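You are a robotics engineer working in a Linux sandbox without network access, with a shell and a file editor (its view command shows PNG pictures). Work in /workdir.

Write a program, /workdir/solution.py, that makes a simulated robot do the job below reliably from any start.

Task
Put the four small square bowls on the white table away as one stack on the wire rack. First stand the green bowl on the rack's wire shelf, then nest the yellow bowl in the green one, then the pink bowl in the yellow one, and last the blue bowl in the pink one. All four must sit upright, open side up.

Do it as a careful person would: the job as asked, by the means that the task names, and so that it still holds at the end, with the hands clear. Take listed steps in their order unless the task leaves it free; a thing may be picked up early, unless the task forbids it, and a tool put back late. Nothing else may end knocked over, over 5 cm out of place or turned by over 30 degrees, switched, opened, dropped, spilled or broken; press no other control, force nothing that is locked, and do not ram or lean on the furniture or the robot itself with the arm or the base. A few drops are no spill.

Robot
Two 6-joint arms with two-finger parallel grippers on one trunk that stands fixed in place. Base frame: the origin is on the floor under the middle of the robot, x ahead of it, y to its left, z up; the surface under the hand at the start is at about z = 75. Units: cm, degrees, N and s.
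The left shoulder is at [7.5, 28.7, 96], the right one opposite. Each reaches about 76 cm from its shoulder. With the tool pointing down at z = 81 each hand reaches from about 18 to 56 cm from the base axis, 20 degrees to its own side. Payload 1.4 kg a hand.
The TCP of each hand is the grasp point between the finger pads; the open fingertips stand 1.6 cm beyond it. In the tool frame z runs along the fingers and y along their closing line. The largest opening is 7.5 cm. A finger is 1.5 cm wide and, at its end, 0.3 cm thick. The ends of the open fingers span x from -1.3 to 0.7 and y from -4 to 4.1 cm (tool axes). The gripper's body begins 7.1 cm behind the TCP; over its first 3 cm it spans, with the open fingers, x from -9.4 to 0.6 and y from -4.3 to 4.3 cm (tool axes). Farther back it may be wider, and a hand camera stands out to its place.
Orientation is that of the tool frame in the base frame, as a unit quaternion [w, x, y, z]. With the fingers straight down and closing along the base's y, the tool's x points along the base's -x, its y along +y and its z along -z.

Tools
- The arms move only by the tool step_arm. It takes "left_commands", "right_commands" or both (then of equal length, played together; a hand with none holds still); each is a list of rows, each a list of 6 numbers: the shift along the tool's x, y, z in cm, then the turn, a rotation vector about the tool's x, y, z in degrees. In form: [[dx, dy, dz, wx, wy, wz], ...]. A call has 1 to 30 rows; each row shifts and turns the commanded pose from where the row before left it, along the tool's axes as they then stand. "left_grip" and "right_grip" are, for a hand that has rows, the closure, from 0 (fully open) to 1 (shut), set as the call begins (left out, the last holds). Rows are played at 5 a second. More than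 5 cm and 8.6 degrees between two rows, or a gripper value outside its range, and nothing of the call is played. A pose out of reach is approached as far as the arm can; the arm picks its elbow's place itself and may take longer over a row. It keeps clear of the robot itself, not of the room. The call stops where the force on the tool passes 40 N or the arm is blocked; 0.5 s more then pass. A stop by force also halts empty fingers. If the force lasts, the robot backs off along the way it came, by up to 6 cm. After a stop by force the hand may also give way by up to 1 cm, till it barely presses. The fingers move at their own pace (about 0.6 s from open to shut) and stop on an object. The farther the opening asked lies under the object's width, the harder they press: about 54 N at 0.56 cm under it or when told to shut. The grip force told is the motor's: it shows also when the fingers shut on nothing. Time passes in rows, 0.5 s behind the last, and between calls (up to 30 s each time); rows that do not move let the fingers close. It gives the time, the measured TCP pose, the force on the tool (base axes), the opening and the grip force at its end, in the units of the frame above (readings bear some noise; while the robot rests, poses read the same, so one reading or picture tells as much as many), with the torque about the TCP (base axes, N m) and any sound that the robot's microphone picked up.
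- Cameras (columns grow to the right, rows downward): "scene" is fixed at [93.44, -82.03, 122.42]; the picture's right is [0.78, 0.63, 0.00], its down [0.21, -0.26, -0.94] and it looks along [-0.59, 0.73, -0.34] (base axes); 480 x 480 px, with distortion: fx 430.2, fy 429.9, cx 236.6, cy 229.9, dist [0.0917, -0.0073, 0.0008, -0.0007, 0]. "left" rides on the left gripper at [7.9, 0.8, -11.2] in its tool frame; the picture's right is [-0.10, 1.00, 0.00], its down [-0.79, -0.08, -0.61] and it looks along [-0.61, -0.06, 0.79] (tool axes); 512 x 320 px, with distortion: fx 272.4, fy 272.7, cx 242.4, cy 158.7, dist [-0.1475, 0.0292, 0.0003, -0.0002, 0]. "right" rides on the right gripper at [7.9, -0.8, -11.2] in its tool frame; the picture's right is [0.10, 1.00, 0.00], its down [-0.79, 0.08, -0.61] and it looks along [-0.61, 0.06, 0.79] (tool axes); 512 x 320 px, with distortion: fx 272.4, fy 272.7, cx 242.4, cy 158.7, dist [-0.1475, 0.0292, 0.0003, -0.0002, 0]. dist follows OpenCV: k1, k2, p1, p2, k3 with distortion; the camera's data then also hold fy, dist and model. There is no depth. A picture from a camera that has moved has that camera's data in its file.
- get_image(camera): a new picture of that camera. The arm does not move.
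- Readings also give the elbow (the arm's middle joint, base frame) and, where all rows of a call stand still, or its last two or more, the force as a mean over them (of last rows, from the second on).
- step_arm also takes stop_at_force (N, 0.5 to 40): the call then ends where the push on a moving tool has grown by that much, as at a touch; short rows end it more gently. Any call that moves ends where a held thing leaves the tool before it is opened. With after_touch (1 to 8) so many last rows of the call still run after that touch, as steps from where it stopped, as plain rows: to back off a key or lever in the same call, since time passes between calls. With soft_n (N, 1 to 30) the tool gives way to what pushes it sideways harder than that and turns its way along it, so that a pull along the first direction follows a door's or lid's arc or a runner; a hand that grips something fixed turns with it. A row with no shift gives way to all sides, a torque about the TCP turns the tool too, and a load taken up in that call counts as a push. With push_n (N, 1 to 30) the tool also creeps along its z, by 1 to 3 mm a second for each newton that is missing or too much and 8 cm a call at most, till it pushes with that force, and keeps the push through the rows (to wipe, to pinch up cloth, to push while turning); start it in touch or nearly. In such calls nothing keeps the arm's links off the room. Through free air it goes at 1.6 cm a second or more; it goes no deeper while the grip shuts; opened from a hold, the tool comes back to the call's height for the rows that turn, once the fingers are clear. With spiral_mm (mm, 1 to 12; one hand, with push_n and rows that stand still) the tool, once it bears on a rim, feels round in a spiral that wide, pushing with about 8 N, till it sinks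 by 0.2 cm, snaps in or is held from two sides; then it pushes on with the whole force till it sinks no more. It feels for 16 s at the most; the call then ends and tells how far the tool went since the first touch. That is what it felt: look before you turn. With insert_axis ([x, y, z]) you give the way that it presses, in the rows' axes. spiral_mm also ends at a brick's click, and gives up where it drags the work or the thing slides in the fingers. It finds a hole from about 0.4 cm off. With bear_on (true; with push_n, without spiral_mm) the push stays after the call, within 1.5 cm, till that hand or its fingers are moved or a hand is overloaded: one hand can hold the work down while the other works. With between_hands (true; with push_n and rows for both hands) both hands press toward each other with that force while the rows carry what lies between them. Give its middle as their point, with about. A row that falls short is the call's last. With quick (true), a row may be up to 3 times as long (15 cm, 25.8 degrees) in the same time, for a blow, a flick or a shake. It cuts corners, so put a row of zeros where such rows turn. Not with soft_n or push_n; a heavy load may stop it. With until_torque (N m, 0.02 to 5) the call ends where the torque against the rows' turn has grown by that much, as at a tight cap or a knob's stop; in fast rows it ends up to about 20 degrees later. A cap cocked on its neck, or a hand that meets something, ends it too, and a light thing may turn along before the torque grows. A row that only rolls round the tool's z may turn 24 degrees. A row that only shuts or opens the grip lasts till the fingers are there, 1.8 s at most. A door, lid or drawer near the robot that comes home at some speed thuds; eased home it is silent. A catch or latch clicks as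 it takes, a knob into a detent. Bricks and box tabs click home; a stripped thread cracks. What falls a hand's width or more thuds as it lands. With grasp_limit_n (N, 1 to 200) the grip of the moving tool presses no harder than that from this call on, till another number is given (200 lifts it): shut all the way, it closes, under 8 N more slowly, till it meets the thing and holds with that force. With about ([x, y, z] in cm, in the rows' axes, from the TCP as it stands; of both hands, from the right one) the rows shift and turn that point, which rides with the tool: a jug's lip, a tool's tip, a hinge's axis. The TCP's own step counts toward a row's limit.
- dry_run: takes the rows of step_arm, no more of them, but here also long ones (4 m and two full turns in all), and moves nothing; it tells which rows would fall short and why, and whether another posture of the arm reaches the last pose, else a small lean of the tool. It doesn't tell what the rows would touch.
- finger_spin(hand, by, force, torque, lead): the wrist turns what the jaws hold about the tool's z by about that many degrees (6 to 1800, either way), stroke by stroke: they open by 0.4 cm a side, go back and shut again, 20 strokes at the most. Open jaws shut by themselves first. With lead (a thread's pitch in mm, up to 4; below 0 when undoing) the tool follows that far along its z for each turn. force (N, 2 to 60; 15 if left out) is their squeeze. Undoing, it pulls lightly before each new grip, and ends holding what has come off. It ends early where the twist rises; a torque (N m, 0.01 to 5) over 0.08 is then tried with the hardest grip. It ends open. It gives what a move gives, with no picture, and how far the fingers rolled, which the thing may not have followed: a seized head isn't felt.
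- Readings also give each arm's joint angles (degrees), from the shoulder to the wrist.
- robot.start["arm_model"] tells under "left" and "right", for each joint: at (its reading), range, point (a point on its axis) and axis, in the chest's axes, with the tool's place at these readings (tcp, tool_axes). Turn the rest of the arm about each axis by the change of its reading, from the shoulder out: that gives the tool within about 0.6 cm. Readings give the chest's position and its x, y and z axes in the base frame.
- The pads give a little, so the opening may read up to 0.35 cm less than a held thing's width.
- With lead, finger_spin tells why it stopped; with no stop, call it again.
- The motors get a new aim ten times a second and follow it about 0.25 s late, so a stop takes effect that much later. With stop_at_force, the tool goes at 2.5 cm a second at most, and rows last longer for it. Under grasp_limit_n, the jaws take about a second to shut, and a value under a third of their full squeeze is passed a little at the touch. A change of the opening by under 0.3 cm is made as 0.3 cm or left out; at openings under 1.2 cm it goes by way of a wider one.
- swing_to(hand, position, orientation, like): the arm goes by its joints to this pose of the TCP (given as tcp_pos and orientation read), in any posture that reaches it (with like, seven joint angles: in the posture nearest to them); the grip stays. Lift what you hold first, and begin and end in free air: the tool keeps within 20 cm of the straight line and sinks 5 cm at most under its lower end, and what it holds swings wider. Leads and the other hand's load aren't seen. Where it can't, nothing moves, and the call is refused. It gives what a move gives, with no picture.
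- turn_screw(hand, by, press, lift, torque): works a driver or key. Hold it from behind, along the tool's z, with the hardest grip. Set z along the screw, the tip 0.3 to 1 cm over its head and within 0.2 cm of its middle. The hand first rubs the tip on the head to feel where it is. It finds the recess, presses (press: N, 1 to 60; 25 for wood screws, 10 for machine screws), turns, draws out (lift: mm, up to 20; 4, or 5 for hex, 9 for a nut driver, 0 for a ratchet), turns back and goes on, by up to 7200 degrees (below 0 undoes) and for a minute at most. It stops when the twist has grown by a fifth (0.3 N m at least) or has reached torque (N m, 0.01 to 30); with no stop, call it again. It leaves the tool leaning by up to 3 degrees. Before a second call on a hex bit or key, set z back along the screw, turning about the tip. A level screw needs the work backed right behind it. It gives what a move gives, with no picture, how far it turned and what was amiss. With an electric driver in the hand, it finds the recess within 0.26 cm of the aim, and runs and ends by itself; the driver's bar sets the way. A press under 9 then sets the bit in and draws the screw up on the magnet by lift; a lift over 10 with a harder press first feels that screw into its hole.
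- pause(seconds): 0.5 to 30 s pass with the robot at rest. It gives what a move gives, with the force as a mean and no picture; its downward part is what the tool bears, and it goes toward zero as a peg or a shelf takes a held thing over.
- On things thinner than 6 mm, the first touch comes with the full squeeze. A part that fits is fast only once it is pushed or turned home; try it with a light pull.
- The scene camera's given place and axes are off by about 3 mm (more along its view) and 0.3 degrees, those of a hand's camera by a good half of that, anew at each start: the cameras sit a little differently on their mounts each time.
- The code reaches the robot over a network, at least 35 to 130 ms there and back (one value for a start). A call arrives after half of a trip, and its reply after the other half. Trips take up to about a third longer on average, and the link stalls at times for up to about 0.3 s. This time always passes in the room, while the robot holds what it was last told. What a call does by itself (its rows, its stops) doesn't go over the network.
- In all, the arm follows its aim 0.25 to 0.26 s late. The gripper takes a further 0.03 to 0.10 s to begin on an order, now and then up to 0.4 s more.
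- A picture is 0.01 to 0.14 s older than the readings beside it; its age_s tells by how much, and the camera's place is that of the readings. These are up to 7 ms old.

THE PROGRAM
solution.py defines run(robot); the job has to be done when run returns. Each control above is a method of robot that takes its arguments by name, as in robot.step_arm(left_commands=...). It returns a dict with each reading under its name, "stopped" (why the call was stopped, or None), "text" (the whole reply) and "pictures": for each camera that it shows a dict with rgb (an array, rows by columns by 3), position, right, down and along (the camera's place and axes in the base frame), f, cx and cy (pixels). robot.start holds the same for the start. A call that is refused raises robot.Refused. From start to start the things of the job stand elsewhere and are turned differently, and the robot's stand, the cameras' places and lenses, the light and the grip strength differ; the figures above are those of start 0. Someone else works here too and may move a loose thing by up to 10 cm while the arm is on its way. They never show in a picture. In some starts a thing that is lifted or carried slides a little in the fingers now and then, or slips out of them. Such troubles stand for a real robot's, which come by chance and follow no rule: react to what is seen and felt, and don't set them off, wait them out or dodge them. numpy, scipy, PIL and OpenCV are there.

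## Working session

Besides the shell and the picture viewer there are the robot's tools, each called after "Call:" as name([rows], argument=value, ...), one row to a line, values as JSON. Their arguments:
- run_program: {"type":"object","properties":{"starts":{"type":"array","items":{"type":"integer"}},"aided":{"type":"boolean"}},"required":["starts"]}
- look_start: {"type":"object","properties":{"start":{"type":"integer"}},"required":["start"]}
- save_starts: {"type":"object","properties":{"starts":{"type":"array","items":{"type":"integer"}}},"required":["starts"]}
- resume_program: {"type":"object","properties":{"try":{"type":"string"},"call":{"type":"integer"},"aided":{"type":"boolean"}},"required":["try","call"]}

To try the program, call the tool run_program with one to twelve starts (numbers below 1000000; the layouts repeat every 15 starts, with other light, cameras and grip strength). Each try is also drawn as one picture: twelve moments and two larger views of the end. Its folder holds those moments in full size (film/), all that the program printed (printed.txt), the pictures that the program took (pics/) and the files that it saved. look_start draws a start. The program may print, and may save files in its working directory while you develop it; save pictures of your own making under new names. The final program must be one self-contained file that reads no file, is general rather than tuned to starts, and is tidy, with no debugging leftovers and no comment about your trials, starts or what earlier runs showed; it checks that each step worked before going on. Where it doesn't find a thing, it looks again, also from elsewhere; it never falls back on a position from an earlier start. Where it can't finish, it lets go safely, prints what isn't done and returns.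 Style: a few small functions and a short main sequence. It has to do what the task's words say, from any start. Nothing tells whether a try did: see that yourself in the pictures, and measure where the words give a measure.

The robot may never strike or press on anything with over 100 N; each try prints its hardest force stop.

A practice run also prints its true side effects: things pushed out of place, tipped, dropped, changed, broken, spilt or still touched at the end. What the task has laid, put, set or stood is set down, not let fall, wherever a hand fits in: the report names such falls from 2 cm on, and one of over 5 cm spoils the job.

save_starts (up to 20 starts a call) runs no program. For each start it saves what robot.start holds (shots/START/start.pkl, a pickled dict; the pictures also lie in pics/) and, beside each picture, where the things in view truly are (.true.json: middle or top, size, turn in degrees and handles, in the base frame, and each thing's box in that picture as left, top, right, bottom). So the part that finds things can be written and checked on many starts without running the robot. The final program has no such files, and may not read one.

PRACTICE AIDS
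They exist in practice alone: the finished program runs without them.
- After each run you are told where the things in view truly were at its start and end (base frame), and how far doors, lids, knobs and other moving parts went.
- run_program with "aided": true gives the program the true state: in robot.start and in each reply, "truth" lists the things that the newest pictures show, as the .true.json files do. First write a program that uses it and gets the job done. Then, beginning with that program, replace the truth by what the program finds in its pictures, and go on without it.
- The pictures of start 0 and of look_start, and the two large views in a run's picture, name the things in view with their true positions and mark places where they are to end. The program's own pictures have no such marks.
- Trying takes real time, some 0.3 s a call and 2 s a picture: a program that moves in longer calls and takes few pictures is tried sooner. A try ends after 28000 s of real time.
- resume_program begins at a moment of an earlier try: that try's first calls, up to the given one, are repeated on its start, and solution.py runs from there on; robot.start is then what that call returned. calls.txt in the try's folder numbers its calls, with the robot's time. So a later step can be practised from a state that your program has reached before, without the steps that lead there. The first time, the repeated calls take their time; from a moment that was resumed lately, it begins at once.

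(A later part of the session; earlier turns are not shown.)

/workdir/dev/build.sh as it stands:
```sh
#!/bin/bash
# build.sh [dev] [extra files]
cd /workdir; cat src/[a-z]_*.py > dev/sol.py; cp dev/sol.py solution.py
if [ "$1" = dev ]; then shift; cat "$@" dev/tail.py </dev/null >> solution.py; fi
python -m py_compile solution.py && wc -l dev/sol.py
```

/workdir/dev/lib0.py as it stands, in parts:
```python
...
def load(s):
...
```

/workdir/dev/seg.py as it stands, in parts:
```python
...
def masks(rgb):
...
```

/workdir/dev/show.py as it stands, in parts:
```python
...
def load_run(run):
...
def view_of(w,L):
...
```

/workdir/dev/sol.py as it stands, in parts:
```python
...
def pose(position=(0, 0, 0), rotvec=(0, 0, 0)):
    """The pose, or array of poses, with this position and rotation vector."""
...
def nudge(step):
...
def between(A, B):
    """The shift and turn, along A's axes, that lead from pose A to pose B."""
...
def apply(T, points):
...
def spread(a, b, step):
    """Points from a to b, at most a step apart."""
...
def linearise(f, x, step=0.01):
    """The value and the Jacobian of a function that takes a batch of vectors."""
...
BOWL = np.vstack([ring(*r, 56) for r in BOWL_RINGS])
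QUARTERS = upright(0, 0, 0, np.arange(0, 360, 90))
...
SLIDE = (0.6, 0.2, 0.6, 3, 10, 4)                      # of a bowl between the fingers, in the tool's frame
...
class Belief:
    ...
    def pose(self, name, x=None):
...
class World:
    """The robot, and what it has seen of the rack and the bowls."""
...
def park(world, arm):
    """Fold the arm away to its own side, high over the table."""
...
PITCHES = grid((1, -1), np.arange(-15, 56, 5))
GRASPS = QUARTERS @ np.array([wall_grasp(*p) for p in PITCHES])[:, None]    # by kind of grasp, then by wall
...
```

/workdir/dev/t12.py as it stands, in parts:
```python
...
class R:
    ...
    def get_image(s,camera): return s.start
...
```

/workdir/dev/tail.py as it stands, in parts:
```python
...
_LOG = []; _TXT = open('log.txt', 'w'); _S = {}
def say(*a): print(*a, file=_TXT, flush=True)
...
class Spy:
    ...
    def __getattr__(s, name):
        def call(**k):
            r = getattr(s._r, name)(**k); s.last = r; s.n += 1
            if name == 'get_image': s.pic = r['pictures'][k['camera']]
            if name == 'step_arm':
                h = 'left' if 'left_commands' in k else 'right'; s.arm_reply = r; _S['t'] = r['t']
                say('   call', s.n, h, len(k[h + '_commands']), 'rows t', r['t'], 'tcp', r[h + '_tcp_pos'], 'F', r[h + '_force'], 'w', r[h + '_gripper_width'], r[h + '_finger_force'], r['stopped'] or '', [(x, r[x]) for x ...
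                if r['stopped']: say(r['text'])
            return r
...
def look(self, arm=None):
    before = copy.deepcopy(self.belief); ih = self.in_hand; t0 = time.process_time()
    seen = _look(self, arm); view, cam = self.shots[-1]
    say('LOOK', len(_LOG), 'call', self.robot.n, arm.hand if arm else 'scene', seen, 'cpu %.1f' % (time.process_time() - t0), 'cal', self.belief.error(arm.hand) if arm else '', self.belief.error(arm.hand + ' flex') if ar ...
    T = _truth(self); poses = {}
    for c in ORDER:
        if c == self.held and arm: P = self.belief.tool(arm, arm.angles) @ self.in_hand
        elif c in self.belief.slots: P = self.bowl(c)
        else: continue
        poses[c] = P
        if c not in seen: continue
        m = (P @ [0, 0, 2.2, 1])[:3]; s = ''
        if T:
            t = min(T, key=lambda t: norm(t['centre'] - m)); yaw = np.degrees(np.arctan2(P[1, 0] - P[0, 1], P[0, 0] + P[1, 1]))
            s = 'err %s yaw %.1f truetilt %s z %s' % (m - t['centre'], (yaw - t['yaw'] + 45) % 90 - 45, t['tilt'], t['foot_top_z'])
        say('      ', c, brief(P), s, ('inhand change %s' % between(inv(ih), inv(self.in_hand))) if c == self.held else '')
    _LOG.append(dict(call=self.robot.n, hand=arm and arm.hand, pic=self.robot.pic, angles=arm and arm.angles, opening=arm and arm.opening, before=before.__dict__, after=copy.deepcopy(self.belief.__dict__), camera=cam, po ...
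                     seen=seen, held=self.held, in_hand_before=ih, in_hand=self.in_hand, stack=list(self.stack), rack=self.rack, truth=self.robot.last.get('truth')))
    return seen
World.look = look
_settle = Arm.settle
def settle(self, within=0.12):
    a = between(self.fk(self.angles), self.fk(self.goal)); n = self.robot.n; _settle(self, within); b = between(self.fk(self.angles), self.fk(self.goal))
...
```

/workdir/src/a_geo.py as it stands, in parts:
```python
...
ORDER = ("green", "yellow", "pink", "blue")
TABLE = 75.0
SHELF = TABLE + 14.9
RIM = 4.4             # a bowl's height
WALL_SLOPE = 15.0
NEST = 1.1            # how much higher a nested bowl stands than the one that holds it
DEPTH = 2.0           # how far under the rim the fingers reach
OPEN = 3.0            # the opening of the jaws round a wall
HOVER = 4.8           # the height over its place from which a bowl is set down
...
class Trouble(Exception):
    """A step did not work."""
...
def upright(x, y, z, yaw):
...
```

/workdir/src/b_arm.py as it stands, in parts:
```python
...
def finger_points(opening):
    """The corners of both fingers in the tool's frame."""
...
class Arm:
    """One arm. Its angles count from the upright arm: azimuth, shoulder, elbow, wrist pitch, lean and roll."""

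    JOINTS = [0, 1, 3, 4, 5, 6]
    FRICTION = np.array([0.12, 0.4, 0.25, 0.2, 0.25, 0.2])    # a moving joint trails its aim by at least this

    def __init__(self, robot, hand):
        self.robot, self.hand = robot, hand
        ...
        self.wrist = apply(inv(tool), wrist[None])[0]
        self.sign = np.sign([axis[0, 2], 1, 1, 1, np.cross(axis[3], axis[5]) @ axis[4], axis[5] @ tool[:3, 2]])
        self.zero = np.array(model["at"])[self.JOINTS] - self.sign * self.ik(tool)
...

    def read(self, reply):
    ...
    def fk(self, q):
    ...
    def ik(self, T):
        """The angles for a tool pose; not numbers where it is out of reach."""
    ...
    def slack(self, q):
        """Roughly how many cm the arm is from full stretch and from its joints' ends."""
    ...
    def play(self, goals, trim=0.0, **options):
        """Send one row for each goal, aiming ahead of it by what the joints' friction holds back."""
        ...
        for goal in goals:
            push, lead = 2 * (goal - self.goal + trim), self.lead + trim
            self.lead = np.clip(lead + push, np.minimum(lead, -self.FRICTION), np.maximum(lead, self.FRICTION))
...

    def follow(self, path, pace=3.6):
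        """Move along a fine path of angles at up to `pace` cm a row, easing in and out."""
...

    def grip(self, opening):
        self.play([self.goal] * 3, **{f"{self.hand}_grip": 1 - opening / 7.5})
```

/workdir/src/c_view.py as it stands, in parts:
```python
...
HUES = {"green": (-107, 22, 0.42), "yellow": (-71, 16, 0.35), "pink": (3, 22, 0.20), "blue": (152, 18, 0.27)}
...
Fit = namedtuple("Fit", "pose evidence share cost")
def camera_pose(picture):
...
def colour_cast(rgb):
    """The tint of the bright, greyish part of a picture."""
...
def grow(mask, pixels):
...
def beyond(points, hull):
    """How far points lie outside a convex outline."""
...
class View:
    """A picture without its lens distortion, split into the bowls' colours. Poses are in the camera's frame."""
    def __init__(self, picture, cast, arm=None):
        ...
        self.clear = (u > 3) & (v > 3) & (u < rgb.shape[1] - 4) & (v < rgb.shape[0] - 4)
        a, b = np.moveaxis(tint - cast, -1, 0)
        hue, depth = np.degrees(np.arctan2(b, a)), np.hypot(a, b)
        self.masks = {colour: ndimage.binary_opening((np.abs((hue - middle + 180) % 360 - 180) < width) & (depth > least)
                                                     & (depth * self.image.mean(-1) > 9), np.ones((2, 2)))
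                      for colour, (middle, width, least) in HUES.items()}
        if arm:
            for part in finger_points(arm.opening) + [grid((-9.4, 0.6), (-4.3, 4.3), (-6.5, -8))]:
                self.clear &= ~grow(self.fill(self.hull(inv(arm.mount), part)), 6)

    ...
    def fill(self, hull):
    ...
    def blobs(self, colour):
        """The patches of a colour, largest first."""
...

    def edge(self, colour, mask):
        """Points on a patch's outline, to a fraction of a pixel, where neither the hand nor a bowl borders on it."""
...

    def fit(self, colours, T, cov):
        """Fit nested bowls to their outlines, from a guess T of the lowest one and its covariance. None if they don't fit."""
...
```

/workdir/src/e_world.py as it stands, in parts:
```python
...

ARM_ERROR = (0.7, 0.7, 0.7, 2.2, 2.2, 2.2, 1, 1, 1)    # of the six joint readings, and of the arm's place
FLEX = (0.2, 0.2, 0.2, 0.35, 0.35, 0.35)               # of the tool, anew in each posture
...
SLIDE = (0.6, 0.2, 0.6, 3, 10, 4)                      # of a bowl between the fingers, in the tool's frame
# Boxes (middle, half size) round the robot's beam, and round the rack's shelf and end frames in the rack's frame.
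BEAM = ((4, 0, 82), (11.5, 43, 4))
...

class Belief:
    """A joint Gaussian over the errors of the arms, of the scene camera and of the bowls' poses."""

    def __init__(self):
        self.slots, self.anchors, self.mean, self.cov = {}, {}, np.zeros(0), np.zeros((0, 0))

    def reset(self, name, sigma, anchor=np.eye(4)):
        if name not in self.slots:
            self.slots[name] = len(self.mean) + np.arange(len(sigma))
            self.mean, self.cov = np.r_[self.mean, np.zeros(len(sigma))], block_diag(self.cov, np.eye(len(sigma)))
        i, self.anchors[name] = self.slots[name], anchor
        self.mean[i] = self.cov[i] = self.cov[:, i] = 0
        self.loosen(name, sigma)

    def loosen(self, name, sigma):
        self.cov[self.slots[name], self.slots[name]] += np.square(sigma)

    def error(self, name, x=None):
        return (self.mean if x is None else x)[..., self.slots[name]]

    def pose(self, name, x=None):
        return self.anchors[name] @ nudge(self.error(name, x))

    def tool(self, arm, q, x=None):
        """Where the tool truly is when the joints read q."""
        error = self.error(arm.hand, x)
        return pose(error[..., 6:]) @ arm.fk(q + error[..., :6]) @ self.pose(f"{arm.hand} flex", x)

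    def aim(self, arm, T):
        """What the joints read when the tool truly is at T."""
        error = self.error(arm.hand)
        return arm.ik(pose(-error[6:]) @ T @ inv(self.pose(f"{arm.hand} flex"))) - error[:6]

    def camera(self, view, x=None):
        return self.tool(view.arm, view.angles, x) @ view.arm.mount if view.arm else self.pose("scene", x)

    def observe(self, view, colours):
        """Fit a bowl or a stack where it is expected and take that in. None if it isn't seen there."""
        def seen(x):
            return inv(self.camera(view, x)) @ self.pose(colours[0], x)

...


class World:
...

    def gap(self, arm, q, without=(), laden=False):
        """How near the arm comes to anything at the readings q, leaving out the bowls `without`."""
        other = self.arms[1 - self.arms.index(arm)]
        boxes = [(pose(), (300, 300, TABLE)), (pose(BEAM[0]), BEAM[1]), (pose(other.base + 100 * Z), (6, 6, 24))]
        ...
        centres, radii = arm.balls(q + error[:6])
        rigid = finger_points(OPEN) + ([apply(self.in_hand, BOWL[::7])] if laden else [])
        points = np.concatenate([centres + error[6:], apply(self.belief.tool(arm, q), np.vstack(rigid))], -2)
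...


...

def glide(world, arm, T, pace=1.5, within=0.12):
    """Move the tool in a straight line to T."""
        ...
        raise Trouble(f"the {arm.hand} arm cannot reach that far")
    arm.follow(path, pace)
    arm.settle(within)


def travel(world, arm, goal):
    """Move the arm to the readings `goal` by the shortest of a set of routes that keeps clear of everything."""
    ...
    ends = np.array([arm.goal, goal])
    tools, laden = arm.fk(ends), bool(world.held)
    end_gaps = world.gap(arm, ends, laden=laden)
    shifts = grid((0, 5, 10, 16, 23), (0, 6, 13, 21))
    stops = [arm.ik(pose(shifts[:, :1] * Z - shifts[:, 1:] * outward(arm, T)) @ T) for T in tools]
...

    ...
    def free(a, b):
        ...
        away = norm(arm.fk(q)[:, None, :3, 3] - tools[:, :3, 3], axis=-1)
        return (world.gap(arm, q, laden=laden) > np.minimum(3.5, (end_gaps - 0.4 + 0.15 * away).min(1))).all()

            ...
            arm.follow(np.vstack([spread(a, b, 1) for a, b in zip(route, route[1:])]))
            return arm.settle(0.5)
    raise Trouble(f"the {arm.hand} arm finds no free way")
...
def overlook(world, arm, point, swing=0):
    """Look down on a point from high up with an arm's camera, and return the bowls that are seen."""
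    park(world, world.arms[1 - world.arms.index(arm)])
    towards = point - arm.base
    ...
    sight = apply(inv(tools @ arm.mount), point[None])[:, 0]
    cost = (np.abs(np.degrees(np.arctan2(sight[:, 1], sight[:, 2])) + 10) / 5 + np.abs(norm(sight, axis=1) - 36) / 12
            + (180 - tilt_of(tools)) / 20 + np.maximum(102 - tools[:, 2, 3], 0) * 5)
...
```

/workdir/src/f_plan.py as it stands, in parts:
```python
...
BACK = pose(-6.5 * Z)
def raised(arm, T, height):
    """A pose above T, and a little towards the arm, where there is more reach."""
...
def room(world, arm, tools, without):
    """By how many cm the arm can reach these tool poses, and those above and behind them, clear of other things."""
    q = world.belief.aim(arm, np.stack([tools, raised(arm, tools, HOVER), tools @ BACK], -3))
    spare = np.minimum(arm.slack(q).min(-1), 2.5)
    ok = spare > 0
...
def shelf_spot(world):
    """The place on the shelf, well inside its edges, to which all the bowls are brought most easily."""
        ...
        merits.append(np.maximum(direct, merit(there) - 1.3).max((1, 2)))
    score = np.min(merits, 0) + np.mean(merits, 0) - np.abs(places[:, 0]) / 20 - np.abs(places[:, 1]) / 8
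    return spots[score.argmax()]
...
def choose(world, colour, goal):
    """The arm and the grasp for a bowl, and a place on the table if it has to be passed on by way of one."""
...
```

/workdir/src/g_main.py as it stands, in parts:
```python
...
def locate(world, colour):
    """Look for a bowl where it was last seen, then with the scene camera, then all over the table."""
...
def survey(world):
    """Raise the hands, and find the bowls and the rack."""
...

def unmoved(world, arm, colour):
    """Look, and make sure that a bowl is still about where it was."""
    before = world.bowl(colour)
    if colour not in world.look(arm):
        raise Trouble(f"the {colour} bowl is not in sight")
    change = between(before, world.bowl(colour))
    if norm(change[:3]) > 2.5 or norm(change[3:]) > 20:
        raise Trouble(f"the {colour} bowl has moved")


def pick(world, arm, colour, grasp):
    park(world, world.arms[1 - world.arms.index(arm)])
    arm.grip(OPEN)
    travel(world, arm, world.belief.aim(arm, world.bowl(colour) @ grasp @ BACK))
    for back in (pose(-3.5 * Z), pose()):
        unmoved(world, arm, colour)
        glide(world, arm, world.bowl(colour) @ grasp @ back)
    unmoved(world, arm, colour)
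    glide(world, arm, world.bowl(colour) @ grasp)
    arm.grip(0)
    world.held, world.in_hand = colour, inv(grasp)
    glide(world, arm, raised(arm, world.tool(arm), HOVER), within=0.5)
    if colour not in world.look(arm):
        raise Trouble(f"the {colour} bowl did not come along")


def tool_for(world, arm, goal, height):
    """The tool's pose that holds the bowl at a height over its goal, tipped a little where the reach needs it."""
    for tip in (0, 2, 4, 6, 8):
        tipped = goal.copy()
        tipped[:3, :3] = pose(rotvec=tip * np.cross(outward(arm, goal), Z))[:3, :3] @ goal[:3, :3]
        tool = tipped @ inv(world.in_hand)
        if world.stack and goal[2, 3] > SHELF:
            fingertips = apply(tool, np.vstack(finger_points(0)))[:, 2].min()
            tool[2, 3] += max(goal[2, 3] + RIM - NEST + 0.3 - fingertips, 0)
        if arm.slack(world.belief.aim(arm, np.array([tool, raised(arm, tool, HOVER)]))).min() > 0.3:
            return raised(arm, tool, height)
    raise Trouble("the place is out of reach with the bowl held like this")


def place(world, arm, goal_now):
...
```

```bash
cd /workdir; sed -i 's/np.cross(axis\[3\], axis\[5\]) @ axis\[4\]/np.cross(axis[3], tool[:3, 2]) @ axis[4]/' src/b_arm.py
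cat > dev/x1.py <<'EOF'

def run(robot):
    world = World(robot); out = []
    for arm in world.arms:
        arm.follow(arm.ik(pose(np.linspace(0, max(99 - arm.fk(arm.goal)[2, 3], 0), 10)[:, None] * Z) @ arm.fk(arm.goal))); park(world, arm)
    for arm, q in ((world.arms[1], np.array([10, 35, 45, 40, 10, 20.])), (world.arms[0], np.array([-10, 10, 80, 50, -10, -20.]))):
        arm.FRICTION = np.zeros(6); arm.lead = np.zeros(6)
        arm.follow(spread(arm.goal, q, 1)); rec = []
        def note(tag): rec.append((tag, arm.goal - q, arm.angles - q))
        note('arrive')
        for i in range(2): arm.read(robot.pause(seconds=1)); note('pause')
        for i in range(5): arm.play([arm.goal]); note('zero')
        for d in [.25] * 6 + [-.25] * 10:
            arm.play([arm.goal + d]); note('step')
        for i in range(2): arm.read(robot.pause(seconds=1)); note('pause')
        for i in range(4): arm.play([arm.goal] * 4); note('zero4')
        for d in (1, 1, -1, -1, 1, 1):
            arm.play(np.linspace(arm.goal, arm.goal + d, 6)[1:]); note('slow5')
        out.append(rec); park(world, arm)
    pickle.dump(out, open('id.pkl', 'wb'))
EOF
dev/build.sh dev dev/x1.py
```

```text
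863 dev/sol.py
```

Call:
run_program(starts=[0], aided=true)

```text
start 0: the program ran to its end; ended at 103 s after 78 calls; force stops 0; side effects: none; picture: runs/007_start0/film.png
truly, at the start (base frame, cm): square bowl middle [51.4, -26.4, 77.2], turned -48.0 degrees; wire rack top [68.1, 0.8, 89.9], turned -90.0 degrees; square bowl middle [31.9, 4.2, 77.2], turned 115.0 degrees; square bowl middle [45.5, 11.0, 77.2], turned -20.0 degrees; yellow bowl top [31.9, 4.2, 75.4], turned 115.0 degrees; square bowl middle [47.1, -10.7, 77.2], turned -169.0 degrees; pink bowl top [45.5, 11.0, 75.4], turned -20.0 degrees
truly, at the end (base frame, cm): square bowl middle [51.4, -26.4, 77.2], turned -48.0 degrees; wire rack top [68.1, 0.8, 89.9], turned -90.0 degrees; square bowl middle [31.9, 4.2, 77.2], turned 115.0 degrees; green bowl top [51.4, -26.4, 75.4], turned -48.0 degrees; square bowl middle [45.5, 11.0, 77.2], turned -20.0 degrees; yellow bowl top [31.9, 4.2, 75.4], turned 115.0 degrees; square bowl middle [47.1, -10.7, 77.2], turned -169.0 degrees; pink bowl top [45.5, 11.0, 75.4], turned -20.0 degrees
looks 0 cpu 0 t 103.0
```

```bash
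cd /workdir; python - <<'EOF'
import pickle,numpy as np
np.set_printoptions(precision=1,suppress=True,linewidth=200,floatmode='fixed',sign=' ')
a,b=pickle.load(open('runs/007_start0/id.pkl','rb'))
for x,y in zip(a,b): print('%-6s %5.2f'%(x[0],x[1][0]),x[2]-x[1],y[2]-y[1])
EOF
```

```text
arrive  0.00 [-0.1 -1.0  0.2  0.3  0.1 -0.5] [ 0.3 -0.7  0.8  0.3  0.0  0.6]
pause   0.00 [-0.1 -1.0  0.1  0.3  0.1 -0.5] [ 0.3 -0.7  0.8  0.3  0.0  0.6]
pause   0.00 [-0.1 -0.9  0.1  0.3  0.1 -0.5] [ 0.3 -0.7  0.8  0.3  0.0  0.6]
zero    0.00 [-0.1 -0.9  0.1  0.3  0.1 -0.5] [ 0.3 -0.7  0.8  0.3  0.0  0.6]
zero    0.00 [-0.1 -0.9  0.1  0.3  0.1 -0.5] [ 0.3 -0.7  0.8  0.3  0.0  0.6]
zero    0.00 [-0.1 -0.9  0.1  0.3  0.1 -0.5] [ 0.3 -0.7  0.8  0.3  0.0  0.6]
zero    0.00 [-0.1 -0.9  0.1  0.3  0.1 -0.5] [ 0.3 -0.7  0.8  0.3  0.0  0.6]
zero    0.00 [-0.1 -0.9  0.1  0.3  0.1 -0.5] [ 0.3 -0.7  0.8  0.3  0.0  0.6]
step    0.25 [-0.1 -0.7 -0.5  0.3  0.3 -0.4] [ 0.0 -0.7  0.6 -0.2 -0.2  0.4]
step    0.50 [-0.3 -1.0 -0.5 -0.2 -0.0 -0.3] [-0.0 -0.8  0.4 -0.5 -0.5  0.1]
step    0.75 [-0.4 -1.0 -0.5  0.0 -0.2 -0.4] [-0.2 -0.8  0.4 -0.6 -0.6 -0.0]
step    1.00 [-0.2 -0.8 -0.8  0.1  0.2 -0.3] [-0.1 -0.9  0.7 -0.6 -0.6  0.1]
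step    1.25 [-0.3 -0.9 -0.7  0.0  0.0 -0.4] [-0.3 -0.8  0.5 -0.8 -0.6 -0.1]
step    1.50 [-0.2 -0.9 -0.7 -0.0 -0.2 -0.6] [-0.0 -1.0  0.6 -0.7 -0.4  0.1]
step    1.25 [-0.1 -0.6 -0.3  0.3  0.1 -0.2] [-0.2 -0.6  0.7 -0.3 -0.4  0.3]
step    1.00 [-0.0 -0.4 -0.1  0.3  0.2  0.0] [ 0.1 -0.4  0.9 -0.2 -0.2  0.5]
step    0.75 [ 0.2 -0.0 -0.1  0.4  0.4  0.2] [ 0.1 -0.2  0.9 -0.2 -0.3  0.5]
step    0.50 [ 0.4  0.1 -0.3  0.5  0.7  0.4] [ 0.2  0.1  0.9 -0.1 -0.2  0.6]
step    0.25 [ 0.0  0.4 -0.2  0.6  0.0  0.4] [ 0.2  0.3  0.7  0.0 -0.2  0.6]
step    0.00 [ 0.2  0.5  0.2  0.3  0.4  0.4] [ 0.4  0.3  0.8  0.1  0.0  0.7]
step   -0.25 [ 0.2  0.5  0.2  0.0  0.3  0.2] [ 0.2  0.4  0.9 -0.1 -0.3  0.5]
step   -0.50 [ 0.3  0.4 -0.3  0.4  0.6  0.4] [ 0.3  0.6  0.6  0.2  0.0  0.6]
step   -0.75 [ 0.2  0.7 -0.2  0.6  0.3  0.1] [ 0.2  0.5  0.9 -0.1  0.1  0.5]
step   -1.00 [ 0.3  0.7 -0.1  0.5  0.5  0.4] [ 0.2  0.1  0.9 -0.3 -0.1  0.4]
pause  -1.00 [ 0.3  0.7 -0.1  0.5  0.5  0.4] [ 0.2  0.1  0.9 -0.3 -0.1  0.4]
pause  -1.00 [ 0.2  0.7 -0.1  0.5  0.5  0.4] [ 0.2  0.1  0.9 -0.3 -0.1  0.4]
zero4  -1.00 [ 0.2  0.7 -0.1  0.5  0.5  0.3] [ 0.2  0.1  0.9 -0.3 -0.1  0.4]
zero4  -1.00 [ 0.2  0.7 -0.2  0.5  0.5  0.3] [ 0.2  0.1  0.9 -0.3 -0.1  0.4]
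zero4  -1.00 [ 0.2  0.7 -0.2  0.5  0.5  0.3] [ 0.2  0.1  0.8 -0.3 -0.1  0.4]
zero4  -1.00 [ 0.2  0.7 -0.2  0.5  0.5  0.3] [ 0.2  0.1  0.8 -0.3 -0.1  0.4]
slow5   0.00 [-0.2 -0.3  0.0 -0.2  0.1 -0.2] [-0.2 -0.8  0.3 -0.7 -0.6 -0.1]
slow5   1.00 [-0.3 -1.1  0.3 -0.7 -0.2 -0.4] [-0.3 -0.8  0.5 -0.5 -0.8 -0.1]
slow5   0.00 [ 0.2  0.1 -0.6  0.5  0.5  0.5] [ 0.3  0.1  1.2 -0.3 -0.2  0.4]
slow5  -1.00 [ 0.3  0.9 -0.3  0.5  0.5  0.2] [ 0.2  0.4  0.9  0.2 -0.1  0.5]
slow5   0.00 [-0.3 -0.2 -0.4 -0.0 -0.1 -0.3] [-0.2 -0.6  0.1 -0.5 -0.4 -0.1]
slow5   1.00 [-0.3 -0.7 -0.7 -0.2 -0.3 -0.6] [-0.0 -0.7  0.5 -0.9 -0.6  0.2]
```

```bash
cd /workdir; python - <<'EOF'
s=open('src/c_view.py').read()
i=s.index('    def fit(self')
s=s[:i]+'''    def fit(self, colour, T, cov):
        """Fit a bowl to its outline, from a guess T with this covariance. None if no such bowl is there."""
        if min(apply(T, BOWL)[:, 2]) < 1:
            return None
        near = grow(self.fill(self.hull(T, BOWL)), 12)
        mask = np.any([np.zeros_like(near)] + [blob for blob in self.blobs(colour) if near[blob].mean() > 0.25], 0)
        edge = self.edge(colour, mask)
        length = len(edge)
        if length < 30:
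            return None
        edge, noise = edge[::length // 160 + 1], 0.3 + 0.025 * self.f / norm(T[:3, 3])

        def misses(steps):
            return np.array([beyond(edge, self.hull(t, BOWL)) for t in T @ nudge(steps)])

        step, prior = np.zeros(6), inv(cov)
        for scale in noise * np.r_[np.geomspace(40, 1.5, 12), [1.5] * 3]:
            miss, J = linearise(misses, step)
            weight = 25 / len(miss) / (scale ** 2 + miss ** 2)
            step = step - np.linalg.solve(J.T * weight @ J + prior, J.T * weight @ miss + prior @ step)
        T = T @ nudge(step)
        miss, J = linearise(misses, np.zeros(6))
        hull, matched = self.hull(T, BOWL), np.mean(np.abs(miss) < 3 * noise)
        inside = self.fill(hull)
        shown = inside & self.clear & (mask | ~np.any(list(self.masks.values()), 0))
        self.why = (length, matched, (~grow(inside, 3))[mask & self.clear].mean(), mask[shown].mean())  # DEV
        if matched < 0.5 or (~grow(inside, 3))[mask & self.clear].mean() > 0.04 or mask[shown].mean() < 0.6:
            return None
        # The first column stands for an outline that is found too wide or too narrow all round.
        rows = np.c_[np.ones(len(miss)), J, miss] * np.sqrt(25 / len(miss) / (scale ** 2 + miss ** 2))[:, None]
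        evidence = np.linalg.qr(np.vstack([rows, np.eye(8)[0] / noise]), mode="r")[1:7, 1:]
        share = length * matched / cv2.arcLength(np.float32(hull), True)
        return Fit(T, evidence, share, np.log1p((miss / scale) ** 2).mean())
'''
open('src/c_view.py','w').write(s)
EOF
dev/build.sh dev; cat > dev/t14.py <<'EOF'
import sys; sys.path.insert(0,'dev')
from show import *
np.set_printoptions(precision=2,suppress=True,linewidth=200)
w,log=load_run('005_start0')
for i in (9,10,11,16,17,18,23,24,25):
    L=log[i]; v=view_of(w,L); g=L['in_hand_before']
    _, H = linearise(lambda x: between(g, nudge(x) @ g), np.zeros(6))
    f=v.fit(L['held'],inv(v.arm.mount)@g,H*np.square(SLIDE)@H.T); print(i,np.array(v.why),f and (f.share,f.cost))
    G=inv(L['in_hand']); k=np.abs(GRASPS-G).sum((2,3)); n,wl=np.unravel_index(k.argmin(),k.shape)
    print('    in wall frame',PITCHES[n],between(inv(QUARTERS[wl])@GRASPS[n,wl]@inv(G)@QUARTERS[wl]@pose((4.3,0,3.4)),pose((4.3,0,3.4))))
EOF
python dev/t14.py; python dev/show.py 005_start0 m 19 25 18 24
```

```text
862 dev/sol.py
9 [397.     0.99   0.     0.97] (np.float64(0.7474458147038754), np.float64(0.19733123950457016))
    in wall frame [-1. 50.] [-0.07  0.01 -0.2  -0.26  2.89  0.63]
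10 [402.     0.99   0.     0.99] (np.float64(0.7516480285555532), np.float64(0.1439537429538783))
    in wall frame [-1. 50.] [-0.12  0.16 -0.18  0.02  2.9   1.66]
11 [402.     0.99   0.     0.98] (np.float64(0.7505296584528157), np.float64(0.16417923509465))
    in wall frame [-1. 50.] [-0.13  0.19 -0.23  0.18  3.29  1.75]
16 [420.     1.     0.     0.98] (np.float64(0.7459229729221422), np.float64(0.15143255769920339))
    in wall frame [ 1. 55.] [-0.14  0.08 -0.07  1.13  3.28  1.23]
17 [350.     0.91   0.     0.97] (np.float64(0.5737007491592543), np.float64(0.4854421069460797))
    in wall frame [ 1. 55.] [-0.08  0.22  0.05  1.85  2.87  1.63]
18 [232.     0.91   0.     0.98] (np.float64(0.38085466499417325), np.float64(0.47661694833876544))
    in wall frame [ 1. 55.] [-0.06  0.28  0.12  2.23  2.48  2.06]
23 [398.     1.     0.     0.97] (np.float64(0.7572638072414615), np.float64(0.17552367915348066))
    in wall frame [-1. 50.] [-0.04 -0.08 -0.09  0.01  2.91  0.03]
24 [514.     0.81   0.     0.95] (np.float64(0.7777578031904898), np.float64(1.132863806962281))
    in wall frame [-1. 50.] [-0.23  0.12 -0.34  0.37  4.23 -1.6 ]
25 [317.     0.42   0.     0.84] None
    in wall frame [-1. 50.] [-0.23  0.12 -0.34  0.37  4.23 -1.6 ]
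```

View /workdir/dev/z.png

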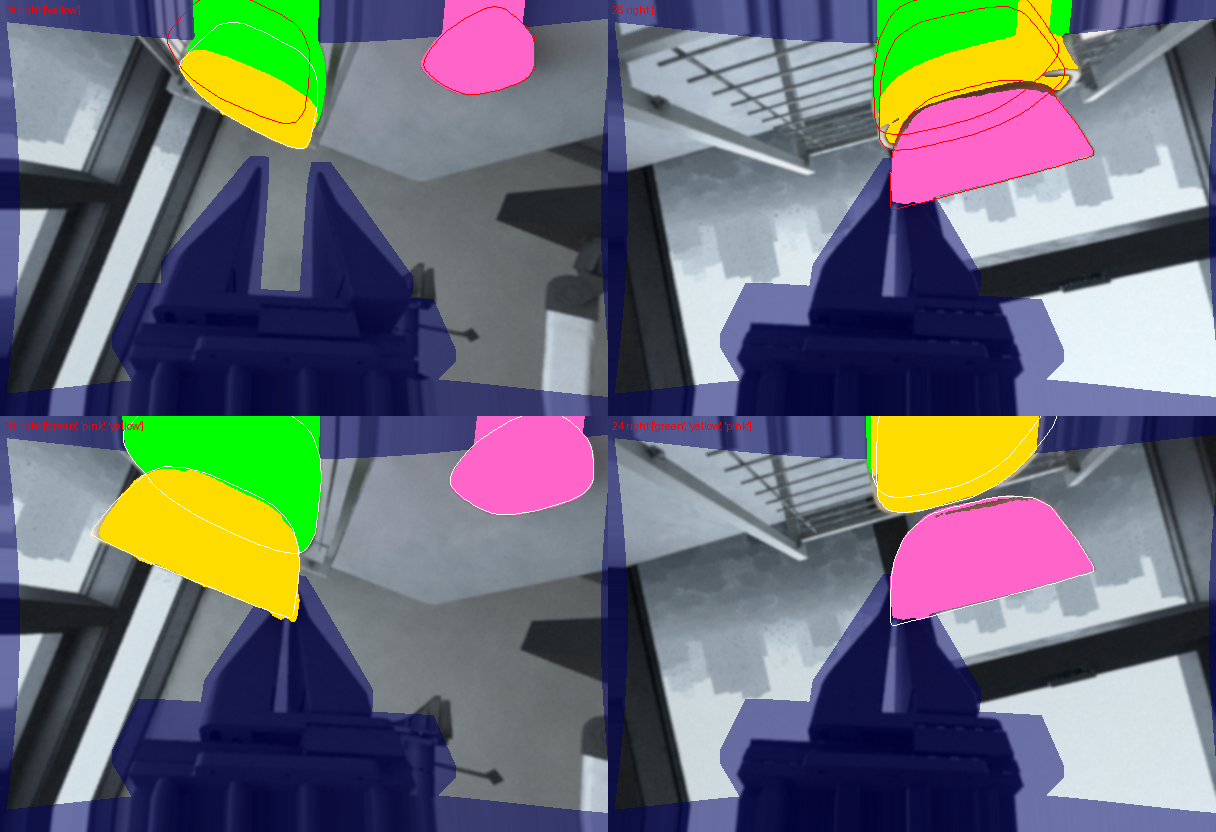

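```bash
cd /workdir; python - <<'EOF'
s=open('src/c_view.py').read()
a=s.index("        a, b = np.moveaxis(tint - cast"); b=s.index("        if arm:\n            for part")
s=s[:a]+'''        a, b = np.moveaxis(tint - cast, -1, 0)
        hue, self.depth = np.degrees(np.arctan2(b, a)), np.hypot(a, b)
        vivid = (self.depth * self.image.mean(-1) > 9) & grow(self.clear, 3)
        self.masks = {colour: ndimage.binary_opening((np.abs((hue - middle + 180) % 360 - 180) < width)
                                                     & (self.depth > least) & vivid, np.ones((2, 2)))
                      for colour, (middle, width, least) in HUES.items()}
'''+s[b:]
a=s.index("    def edge(self"); b=s.index("    def fit(self")
s=s[:a]+'''    def edge(self, mask):
        """Points on a patch's outline, to a fraction of a pixel, where it borders on a dull background."""
        contours, _ = cv2.findContours(mask.astype(np.uint8), cv2.RETR_EXTERNAL, cv2.CHAIN_APPROX_NONE)
        p = np.vstack([np.zeros((0, 2), int)] + [c[:, 0] for c in contours])
        p = p[~grow(~self.clear, 1)[p[:, 1], p[:, 0]]]
        if not len(p):
            return p
        slope = np.dstack(np.gradient(cv2.GaussianBlur(mask.astype(np.float32), (0, 0), 1.5))[::-1])[p[:, 1], p[:, 0]]
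        outward = -slope / (norm(slope, axis=1, keepdims=True) + 1e-9)
        u, v = np.float32(p[:, None] + np.arange(-3, 3.6, 0.5)[:, None] * outward[:, None]).T
        profile, depth = (cv2.remap(image, u.T.copy(), v.T.copy(), cv2.INTER_LINEAR, borderMode=cv2.BORDER_REPLICATE)
                          for image in (self.image, np.float32(self.depth)))
        profile -= 0.85 * profile.mean(-1, keepdims=True)
        profile -= profile[:, -3:].mean(1, keepdims=True)
        inner = profile[:, :3].mean(1, keepdims=True)
        share = np.clip((profile * inner).sum(-1) / ((inner * inner).sum(-1) + 1e-6), 0, 1)
        p = p + (share[:, 2:-2].sum(1, keepdims=True) / 2 - 2.25) * outward
        return p[depth[:, -1] < np.minimum(0.4, 0.65 * depth[:, 0])]

'''+s[b:]
s=s.replace("edge = self.edge(colour, mask)","edge = self.edge(mask)")
s=s.replace("shown = inside & self.clear & (mask | ~np.any(list(self.masks.values()), 0))","shown = inside & self.clear & (mask | (self.depth < 0.3))")
open('src/c_view.py','w').write(s)

s=open('src/a_geo.py').read()
s=s.replace("WALL_SLOPE = 15.0","WALL_SLOPE = 17.0").replace("DEPTH = 2.0 ","DEPTH = 1.8 ").replace("NEST = 1.1 ","NEST = 1.0 ")
open('src/a_geo.py','w').write(s)

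s=open('src/b_arm.py').read()
a=s.index("    def settle(self"); b=s.index("    def grip(self")
s=s[:a]+'''    def settle(self, within):
        """Take up what the soft joints still lack of the goal. They come to rest a little differently each time."""
        for _ in range(4):
            miss = between(self.fk(self.angles), self.fk(self.goal))
            if norm(miss[:3]) < within and norm(miss[3:]) < 6 * within:
                break
            self.play([self.goal], trim=np.clip(0.6 * (self.goal - self.angles), -1.5 - self.lead, 1.5 - self.lead))

'''+s[b:]
s=s.replace("push, lead = 2 * (goal - self.goal + trim), self.lead + trim","push, lead = 2 * (goal - self.goal) + trim, self.lead + trim")
s=s.replace("FRICTION = np.array([0.12, 0.4, 0.25, 0.2, 0.25, 0.2])","FRICTION = np.array([0.15, 0.5, 0.2, 0.2, 0.25, 0.25])")
open('src/b_arm.py','w').write(s)

s=open('src/e_world.py').read()
a=s.index("ARM_ERROR ="); b=s.index("# Boxes (middle")
s=s[:a]+'''# How far things may be from where they are believed to be: three shifts, then three turns.
FLEX = (0.2, 0.2, 0.2, 0.35, 0.35, 0.35)      # a tool, anew in each posture
STANDING = (5, 5, 0.05, 0.5, 0.5, 30)         # a bowl that stands somewhere on a level surface
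RELEASED = (0.4, 0.4, 0.8, 6, 6, 6)           # a bowl that has just been let go
JOSTLED = (0.7, 0.7, 0.03, 0.5, 0.5, 4)       # the stack, once another bowl is put in
GRIPPED = (0.25, 0.1, 0.25, 2, 2, 2)          # the tool on a bowl's wall
SLID = (0.6, 0.1, 0.6, 2, 10, 3)              # the same, after the bowl has slid
ARM_ERROR = (0.7, 0.7, 0.7, 2.2, 2.2, 2.2, 1, 1, 1)    # the six joint readings, then the arm's place
'''+s[b:]
a=s.index("class Belief"); b=s.index("    def gap(self")
s=s[:a]+'''class Belief:
    """A joint Gaussian over the errors of the arms, of the scene camera and of the bowls' poses."""

    def __init__(self):
        self.slots, self.anchors, self.mean, self.cov = {}, {}, np.zeros(0), np.zeros((0, 0))

    def reset(self, name, sigma, anchor=np.eye(4), on=None):
        """Believe anew that something is at a pose, which may be relative to the thing it stands on."""
        if name not in self.slots:
            self.slots[name] = len(self.mean) + np.arange(len(sigma))
            self.mean, self.cov = np.r_[self.mean, np.zeros(len(sigma))], block_diag(self.cov, np.eye(len(sigma)))
        i, self.anchors[name] = self.slots[name], (anchor, on)
        self.mean[i] = self.cov[i] = self.cov[:, i] = 0
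        self.loosen(name, sigma)

    def loosen(self, name, sigma):
        self.cov[self.slots[name], self.slots[name]] += np.square(sigma)

    def error(self, name, x=None):
        return (self.mean if x is None else x)[..., self.slots[name]]

    def pose(self, name, x=None):
        anchor, on = self.anchors[name]
        return (self.pose(on, x) if on else np.eye(4)) @ anchor @ nudge(self.error(name, x))

    def tool(self, arm, q, x=None):
        """Where the tool truly is when the joints read q."""
        error = self.error(arm.hand, x)
        return pose(error[..., 6:]) @ arm.fk(q + error[..., :6]) @ self.pose(f"{arm.hand} flex", x)

    def aim(self, arm, T):
        """What the joints read when the tool truly is at T."""
        error = self.error(arm.hand)
        return arm.ik(pose(-error[6:]) @ T @ inv(self.pose(f"{arm.hand} flex"))) - error[:6]

    def camera(self, view, x=None):
        return self.tool(view.arm, view.angles, x) @ view.arm.mount if view.arm else self.pose("scene", x)

    def observe(self, view, colour, held=False):
        """Fit a bowl where it is expected and take that in. None if it isn't seen there."""
        def seen(x):
            return inv(self.pose("grasp", x) @ view.arm.mount) if held else inv(self.camera(view, x)) @ self.pose(colour, x)

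        guess = seen(self.mean)
        _, H = linearise(lambda x: between(guess, seen(x)), self.mean)
        fit, x = view.fit(colour, guess, H @ self.cov @ H.T), self.mean
        if not fit:
            return None
        for _ in range(3):
            miss, H = linearise(lambda x: between(fit.pose, seen(x)) @ fit.evidence[:, :6].T + fit.evidence[:, 6], x)
            miss, doubt = miss + H @ (self.mean - x), H @ self.cov @ H.T + np.eye(6)
            gain = self.cov @ H.T @ inv(doubt)
            x = self.mean - gain @ miss
        surprise = miss @ inv(doubt) @ miss
        view.why += (fit.share, fit.cost, surprise)  # DEV
        if surprise > 30:
            return None
        self.mean, self.cov = x, self.cov - gain @ doubt @ gain.T
        return fit._replace(cost=fit.cost + surprise / 25)


class World:
    """The robot, and what it has seen of the rack and the bowls."""

    def __init__(self, robot):
        self.robot, self.belief = robot, Belief()
        self.arms = [Arm(robot, hand) for hand in ("left", "right")]
        self.casts = {name: colour_cast(picture["rgb"]) for name, picture in robot.start["pictures"].items()}
        self.shots, self.stack = [], []
        self.rack = self.table = self.held = self.holder = None
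        self.belief.reset("scene", (0.3, 0.3, 0.5, 0.3, 0.3, 0.3), camera_pose(robot.start["pictures"]["scene"]))
        for arm in self.arms:
            self.belief.reset(arm.hand, ARM_ERROR)
            self.belief.reset(f"{arm.hand} flex", FLEX)

    def bowl(self, colour):
        return self.belief.pose(colour)

    def standing(self):
        return [colour for colour in ORDER if colour in self.belief.slots and colour != self.held]

    def tool(self, arm):
        return self.belief.tool(arm, arm.goal)

    def other(self, arm):
        return self.arms[1 - self.arms.index(arm)]

    def look(self, arm=None):
        """Take a picture, with an arm's camera or the scene's, and return the bowls that it shows."""
        name = arm.hand if arm else "scene"
        view = View(self.robot.get_image(camera=name)["pictures"][name], self.casts[name], arm)
        if arm:
            self.belief.reset(f"{arm.hand} flex", FLEX)
        seen = [colour for colour in self.standing()[::-1] if self.belief.observe(view, colour)]
        seen += [colour for colour in ORDER if colour not in seen + self.stack[:-1] + [self.held] and self.find(view, colour)]
        self.shots.append((view, self.belief.camera(view)))
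        return seen + [self.held] if arm and arm is self.holder and self.check_hold(view) else seen

    def find(self, view, colour):
        """Search a picture for a bowl anywhere on the table or on the shelf; the stack is found by its top bowl."""
        camera, trials = self.belief.camera(view), []
        lowest, under = (self.stack[0], len(self.stack) - 1) if colour in self.stack else (colour, 0)
        for blob, level in itertools.product(view.blobs(colour)[:3], (SHELF,) if colour in self.stack else (TABLE, SHELF)):
            ray = camera[:3, :3] @ np.r_[(np.argwhere(blob).mean(0)[::-1] - view.centre) / view.f, 1]
            depth = (level + (RIM + under * NEST if under else RIM / 2) - camera[2, 3]) / ray[2]
            x, y, _ = camera[:3, 3] + depth * ray
            if not (depth > 0 and 0 < x < 110 and abs(y) < 110 and 10 < blob.sum() * (depth / view.f) ** 2 < 160):
                continue
            for yaw in (0, 30, 60):
                trial = copy.deepcopy(self.belief)
                trial.reset(lowest, STANDING, upright(x, y, level, yaw))
                fit = trial.observe(view, colour)
                if fit and fit.share > 0.35:
                    trials.append((fit.cost - fit.share, trial))
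        if trials:
            self.belief = min(trials, key=lambda t: t[0])[1]
        return bool(trials)

    def check_hold(self, view):
        """Measure how the held bowl lies in the fingers, which it may have slid in. False if it isn't there."""
        self.belief.loosen("grasp", np.multiply(SLID, 0.15))
        if self.belief.observe(view, self.held, held=True):
            return True
        grasp = self.belief.pose("grasp")
        for turn in (0, 20, -20):
            trial = copy.deepcopy(self.belief)
            trial.reset("grasp", SLID, grasp @ pose(rotvec=turn * Y))
            if trial.observe(view, self.held, held=True):
                self.belief = trial
                return True
        return False

'''+s[b:]
s=s.replace("def gap(self, arm, q, without=(), laden=False):","def gap(self, arm, q, without=()):")
s=s.replace("other = self.arms[1 - self.arms.index(arm)]","other = self.other(arm)")
s=s.replace("([apply(self.in_hand, BOWL[::7])] if laden else [])","([apply(inv(self.belief.pose(\"grasp\")), BOWL[::7])] if arm is self.holder and not without else [])")
s=s.replace("""    tools, laden = arm.fk(ends), bool(world.held)
    end_gaps = world.gap(arm, ends, laden=laden)
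""","""    tools, end_gaps = arm.fk(ends), world.gap(arm, ends)
""").replace("world.gap(arm, q, laden=laden)","world.gap(arm, q)")
s=s.replace("park(world, world.arms[1 - world.arms.index(arm)])","park(world, world.other(arm))")
s=s.replace("def glide(world, arm, T, pace=1.5, within=0.12):","def glide(world, arm, T, within=0.25):").replace("arm.follow(path, pace)","arm.follow(path, pace=1.3)")
s=s.replace("return arm.settle(0.5)","return arm.settle(0.7)")
s=s.replace("sight[:, 2])) + 10) / 5","sight[:, 2])) + 14) / 5")
open('src/e_world.py','w').write(s)

s=open('src/f_plan.py').read()
s=s.replace("spare = np.minimum(arm.slack(q).min(-1), 2.5)","spare = np.minimum(arm.slack(q).min(-1), 2)")
s=s.replace("np.abs(places[:, 1]) / 8","np.abs(places[:, 1]) / 6")
open('src/f_plan.py','w').write(s)

s=open('src/g_main.py').read()
s=s.replace("""        park(world, arm)
    world.look()
    middle""","""        park(world, arm)
        arm.grip(OPEN)
    world.look()
    middle""")
a=s.index("def unmoved(")
s=s[:a]+'''def unmoved(world, arm, colour):
    """Look, and make sure that a bowl is still about where it was."""
    before = world.bowl(colour)
    if colour not in world.look(arm):
        raise Trouble(f"the {colour} bowl is not in sight")
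    change = between(before, world.bowl(colour))
    if norm(change[:3]) > 2.5 or norm(change[3:]) > 20:
        raise Trouble(f"the {colour} bowl has moved")


def back_off(world, arm):
    """Draw the open fingers back from a bowl's wall."""
    glide(world, arm, world.tool(arm) @ BACK, within=1)


def pick(world, arm, colour, grasp):
    park(world, world.other(arm))
    travel(world, arm, world.belief.aim(arm, world.bowl(colour) @ grasp @ BACK))
    unmoved(world, arm, colour)
    glide(world, arm, world.bowl(colour) @ grasp)
    try:
        unmoved(world, arm, colour)
    except Trouble:
        back_off(world, arm)
        raise
    if norm(between(world.belief.tool(arm, arm.angles), world.bowl(colour) @ grasp)[:3]) > 0.3:
        glide(world, arm, world.bowl(colour) @ grasp)
    arm.grip(0)
    world.held, world.holder = colour, arm
    world.belief.reset("grasp", GRIPPED, grasp)
    glide(world, arm, raised(arm, world.tool(arm), HOVER), within=1)
    if colour not in world.look(arm):
        raise Trouble(f"the {colour} bowl did not come along")


def tool_for(world, arm, goal, nesting):
    """The tool's pose for letting the bowl go at its goal, tipped a little where the reach needs it."""
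    for tip in (0, 2, 4, 6, 8):
        tipped = goal.copy()
        tipped[:3, :3] = pose(rotvec=tip * np.cross(outward(arm, goal), Z))[:3, :3] @ goal[:3, :3]
        tool = tipped @ world.belief.pose("grasp")
        if nesting:
            fingertips = apply(inv(world.bowl(world.stack[-1])) @ tool, np.vstack(finger_points(0)))[:, 2].min()
            tool[2, 3] += max(RIM + 0.55 - fingertips, 0.3)
        if arm.slack(world.belief.aim(arm, np.array([tool, raised(arm, tool, HOVER)]))).min() > 0.3:
            return tool
    raise Trouble("the place is out of reach with the bowl held like this")


def nest(world):
    """Where a bowl comes to stand, upright, in the top one of the stack."""
    top = world.bowl(world.stack[-1])
    x, y, z = apply(top, (RIM * Z)[None])[0]
    return upright(x, y, z - RIM + NEST, np.degrees(np.arctan2(top[1, 0], top[0, 0])))


def place(world, arm, spot=None):
    """Set the held bowl down at a spot, or else in the stack, and draw the hand back."""
    colour, nesting = world.held, spot is None
    top = world.stack[-1] if nesting else None
    for _ in range(3):
        goal = nest(world) if nesting else spot
        quarter = QUARTERS[room(world, arm, goal @ QUARTERS @ world.belief.pose("grasp"), ORDER).argmax()]
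        travel(world, arm, world.belief.aim(arm, raised(arm, tool_for(world, arm, goal @ quarter, nesting), HOVER - nesting)))
        seen = world.look(arm)
        if colour not in seen:
            raise Trouble(f"the {colour} bowl is no longer in the hand")
        if not nesting or top in seen and norm(between(goal, nest(world))[:3]) < 2:
            break
        if top not in seen:
            locate(world, top)
    else:
        raise Trouble("the stack is not where it was")
    if nesting:
        glide(world, arm, raised(arm, tool_for(world, arm, nest(world) @ quarter, True), 1.5))
        if colour not in world.look(arm):
            raise Trouble(f"the {colour} bowl is no longer in the hand")
        glide(world, arm, tool_for(world, arm, nest(world) @ quarter, True), within=0.3)
        arm.grip(1.5)
        world.belief.loosen(world.stack[0], JOSTLED)
        world.belief.reset(colour, RELEASED, pose(NEST * Z), on=top)
    else:
        glide(world, arm, raised(arm, tool_for(world, arm, spot @ quarter, False), 1))
        glide(world, arm, tool_for(world, arm, spot @ quarter, False), within=9)
        arm.grip(OPEN)
        world.belief.reset(colour, (1, 1, 0.1, 3, 3, 8), spot)
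    world.held = world.holder = None
    back_off(world, arm)
    arm.grip(OPEN)


def run(robot):
    world = World(robot)
    survey(world)
    spot = shelf_spot(world)
    for colour in ORDER:
        for _ in range(4):
            try:
                arm, grasp, stopover = choose(world, colour, nest(world) if world.stack else spot)
                pick(world, arm, colour, grasp)
                place(world, arm, stopover if stopover is not None else None if world.stack else spot)
            except Trouble:
                if world.held:
                    raise
                locate(world, colour)
                continue
            world.look(arm)
            if stopover is None:
                break
        world.stack.append(colour)
    for arm in world.arms:
        park(world, arm)
'''
open('src/g_main.py','w').write(s)

s=open('dev/tail.py').read()
s=s.replace("ih = self.in_hand; ","ih = self.belief.pose('grasp') if self.held else None; ")
s=s.replace("if c == self.held and arm: P = self.belief.tool(arm, arm.angles) @ self.in_hand","if c == self.held: P = self.belief.tool(self.holder, self.holder.angles) @ inv(self.belief.pose('grasp'))")
s=s.replace("('inhand change %s' % between(inv(ih), inv(self.in_hand)))","('inhand %s' % self.belief.error('grasp'))")
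s=s.replace("in_hand_before=ih, in_hand=self.in_hand, ","holder=self.holder and self.holder.hand, ")
s=s.replace("def settle(self, within=0.12)","def settle(self, within)")
s=s.replace("""_settle = Arm.settle""","""_observe = Belief.observe
def observe(self, view, colour, held=False):
    view.why = (); r = _observe(self, view, colour, held)
    if view.why and self is _S['w'].belief: say('        obs', colour, 'ok' if r else 'NO', np.array(view.why))
    return r
Belief.observe = observe
_init = World.__init__
def init(self, robot): _init(self, robot); _S['w'] = self
World.__init__ = init
_settle = Arm.settle""")
s=s.replace("    _LOG.append(dict(call","    if T: say('       truth', [(t['centre'], t['yaw'], t['tilt']) for t in T if t['centre'][2] > 77.25 or t['tilt']])\n    _LOG.append(dict(call")
s=s.replace("r['stopped'] or '', [(x, r[x])","r['stopped'] or '', [(x, r[x])")
open('dev/tail.py','w').write(s)
EOF
dev/build.sh dev; python dev/t12.py 3 | head -5
```

```text
901 dev/sol.py
3 None {'green': ([0.2, -0.2, -0.0], -4), 'yellow': ([0.0, 0.1, 0.0], 0), 'pink': ([-0.0, 0.1, -0.0], 0), 'blue': ([0.1, -0.0, -0.0], 0)} 0.4
3 left {'blue': ([-0.0, -0.0, -0.0], -1), 'pink': ([-0.2, 0.1, 0.0], 1), 'yellow': ([-0.1, -0.0, -0.0], 0)} 0.5
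3 right {'blue': ([0.0, 0.1, -0.0], -1)} 0.6
   rack [-0.1  0.1] 0.0 0.3734548 6.7
```

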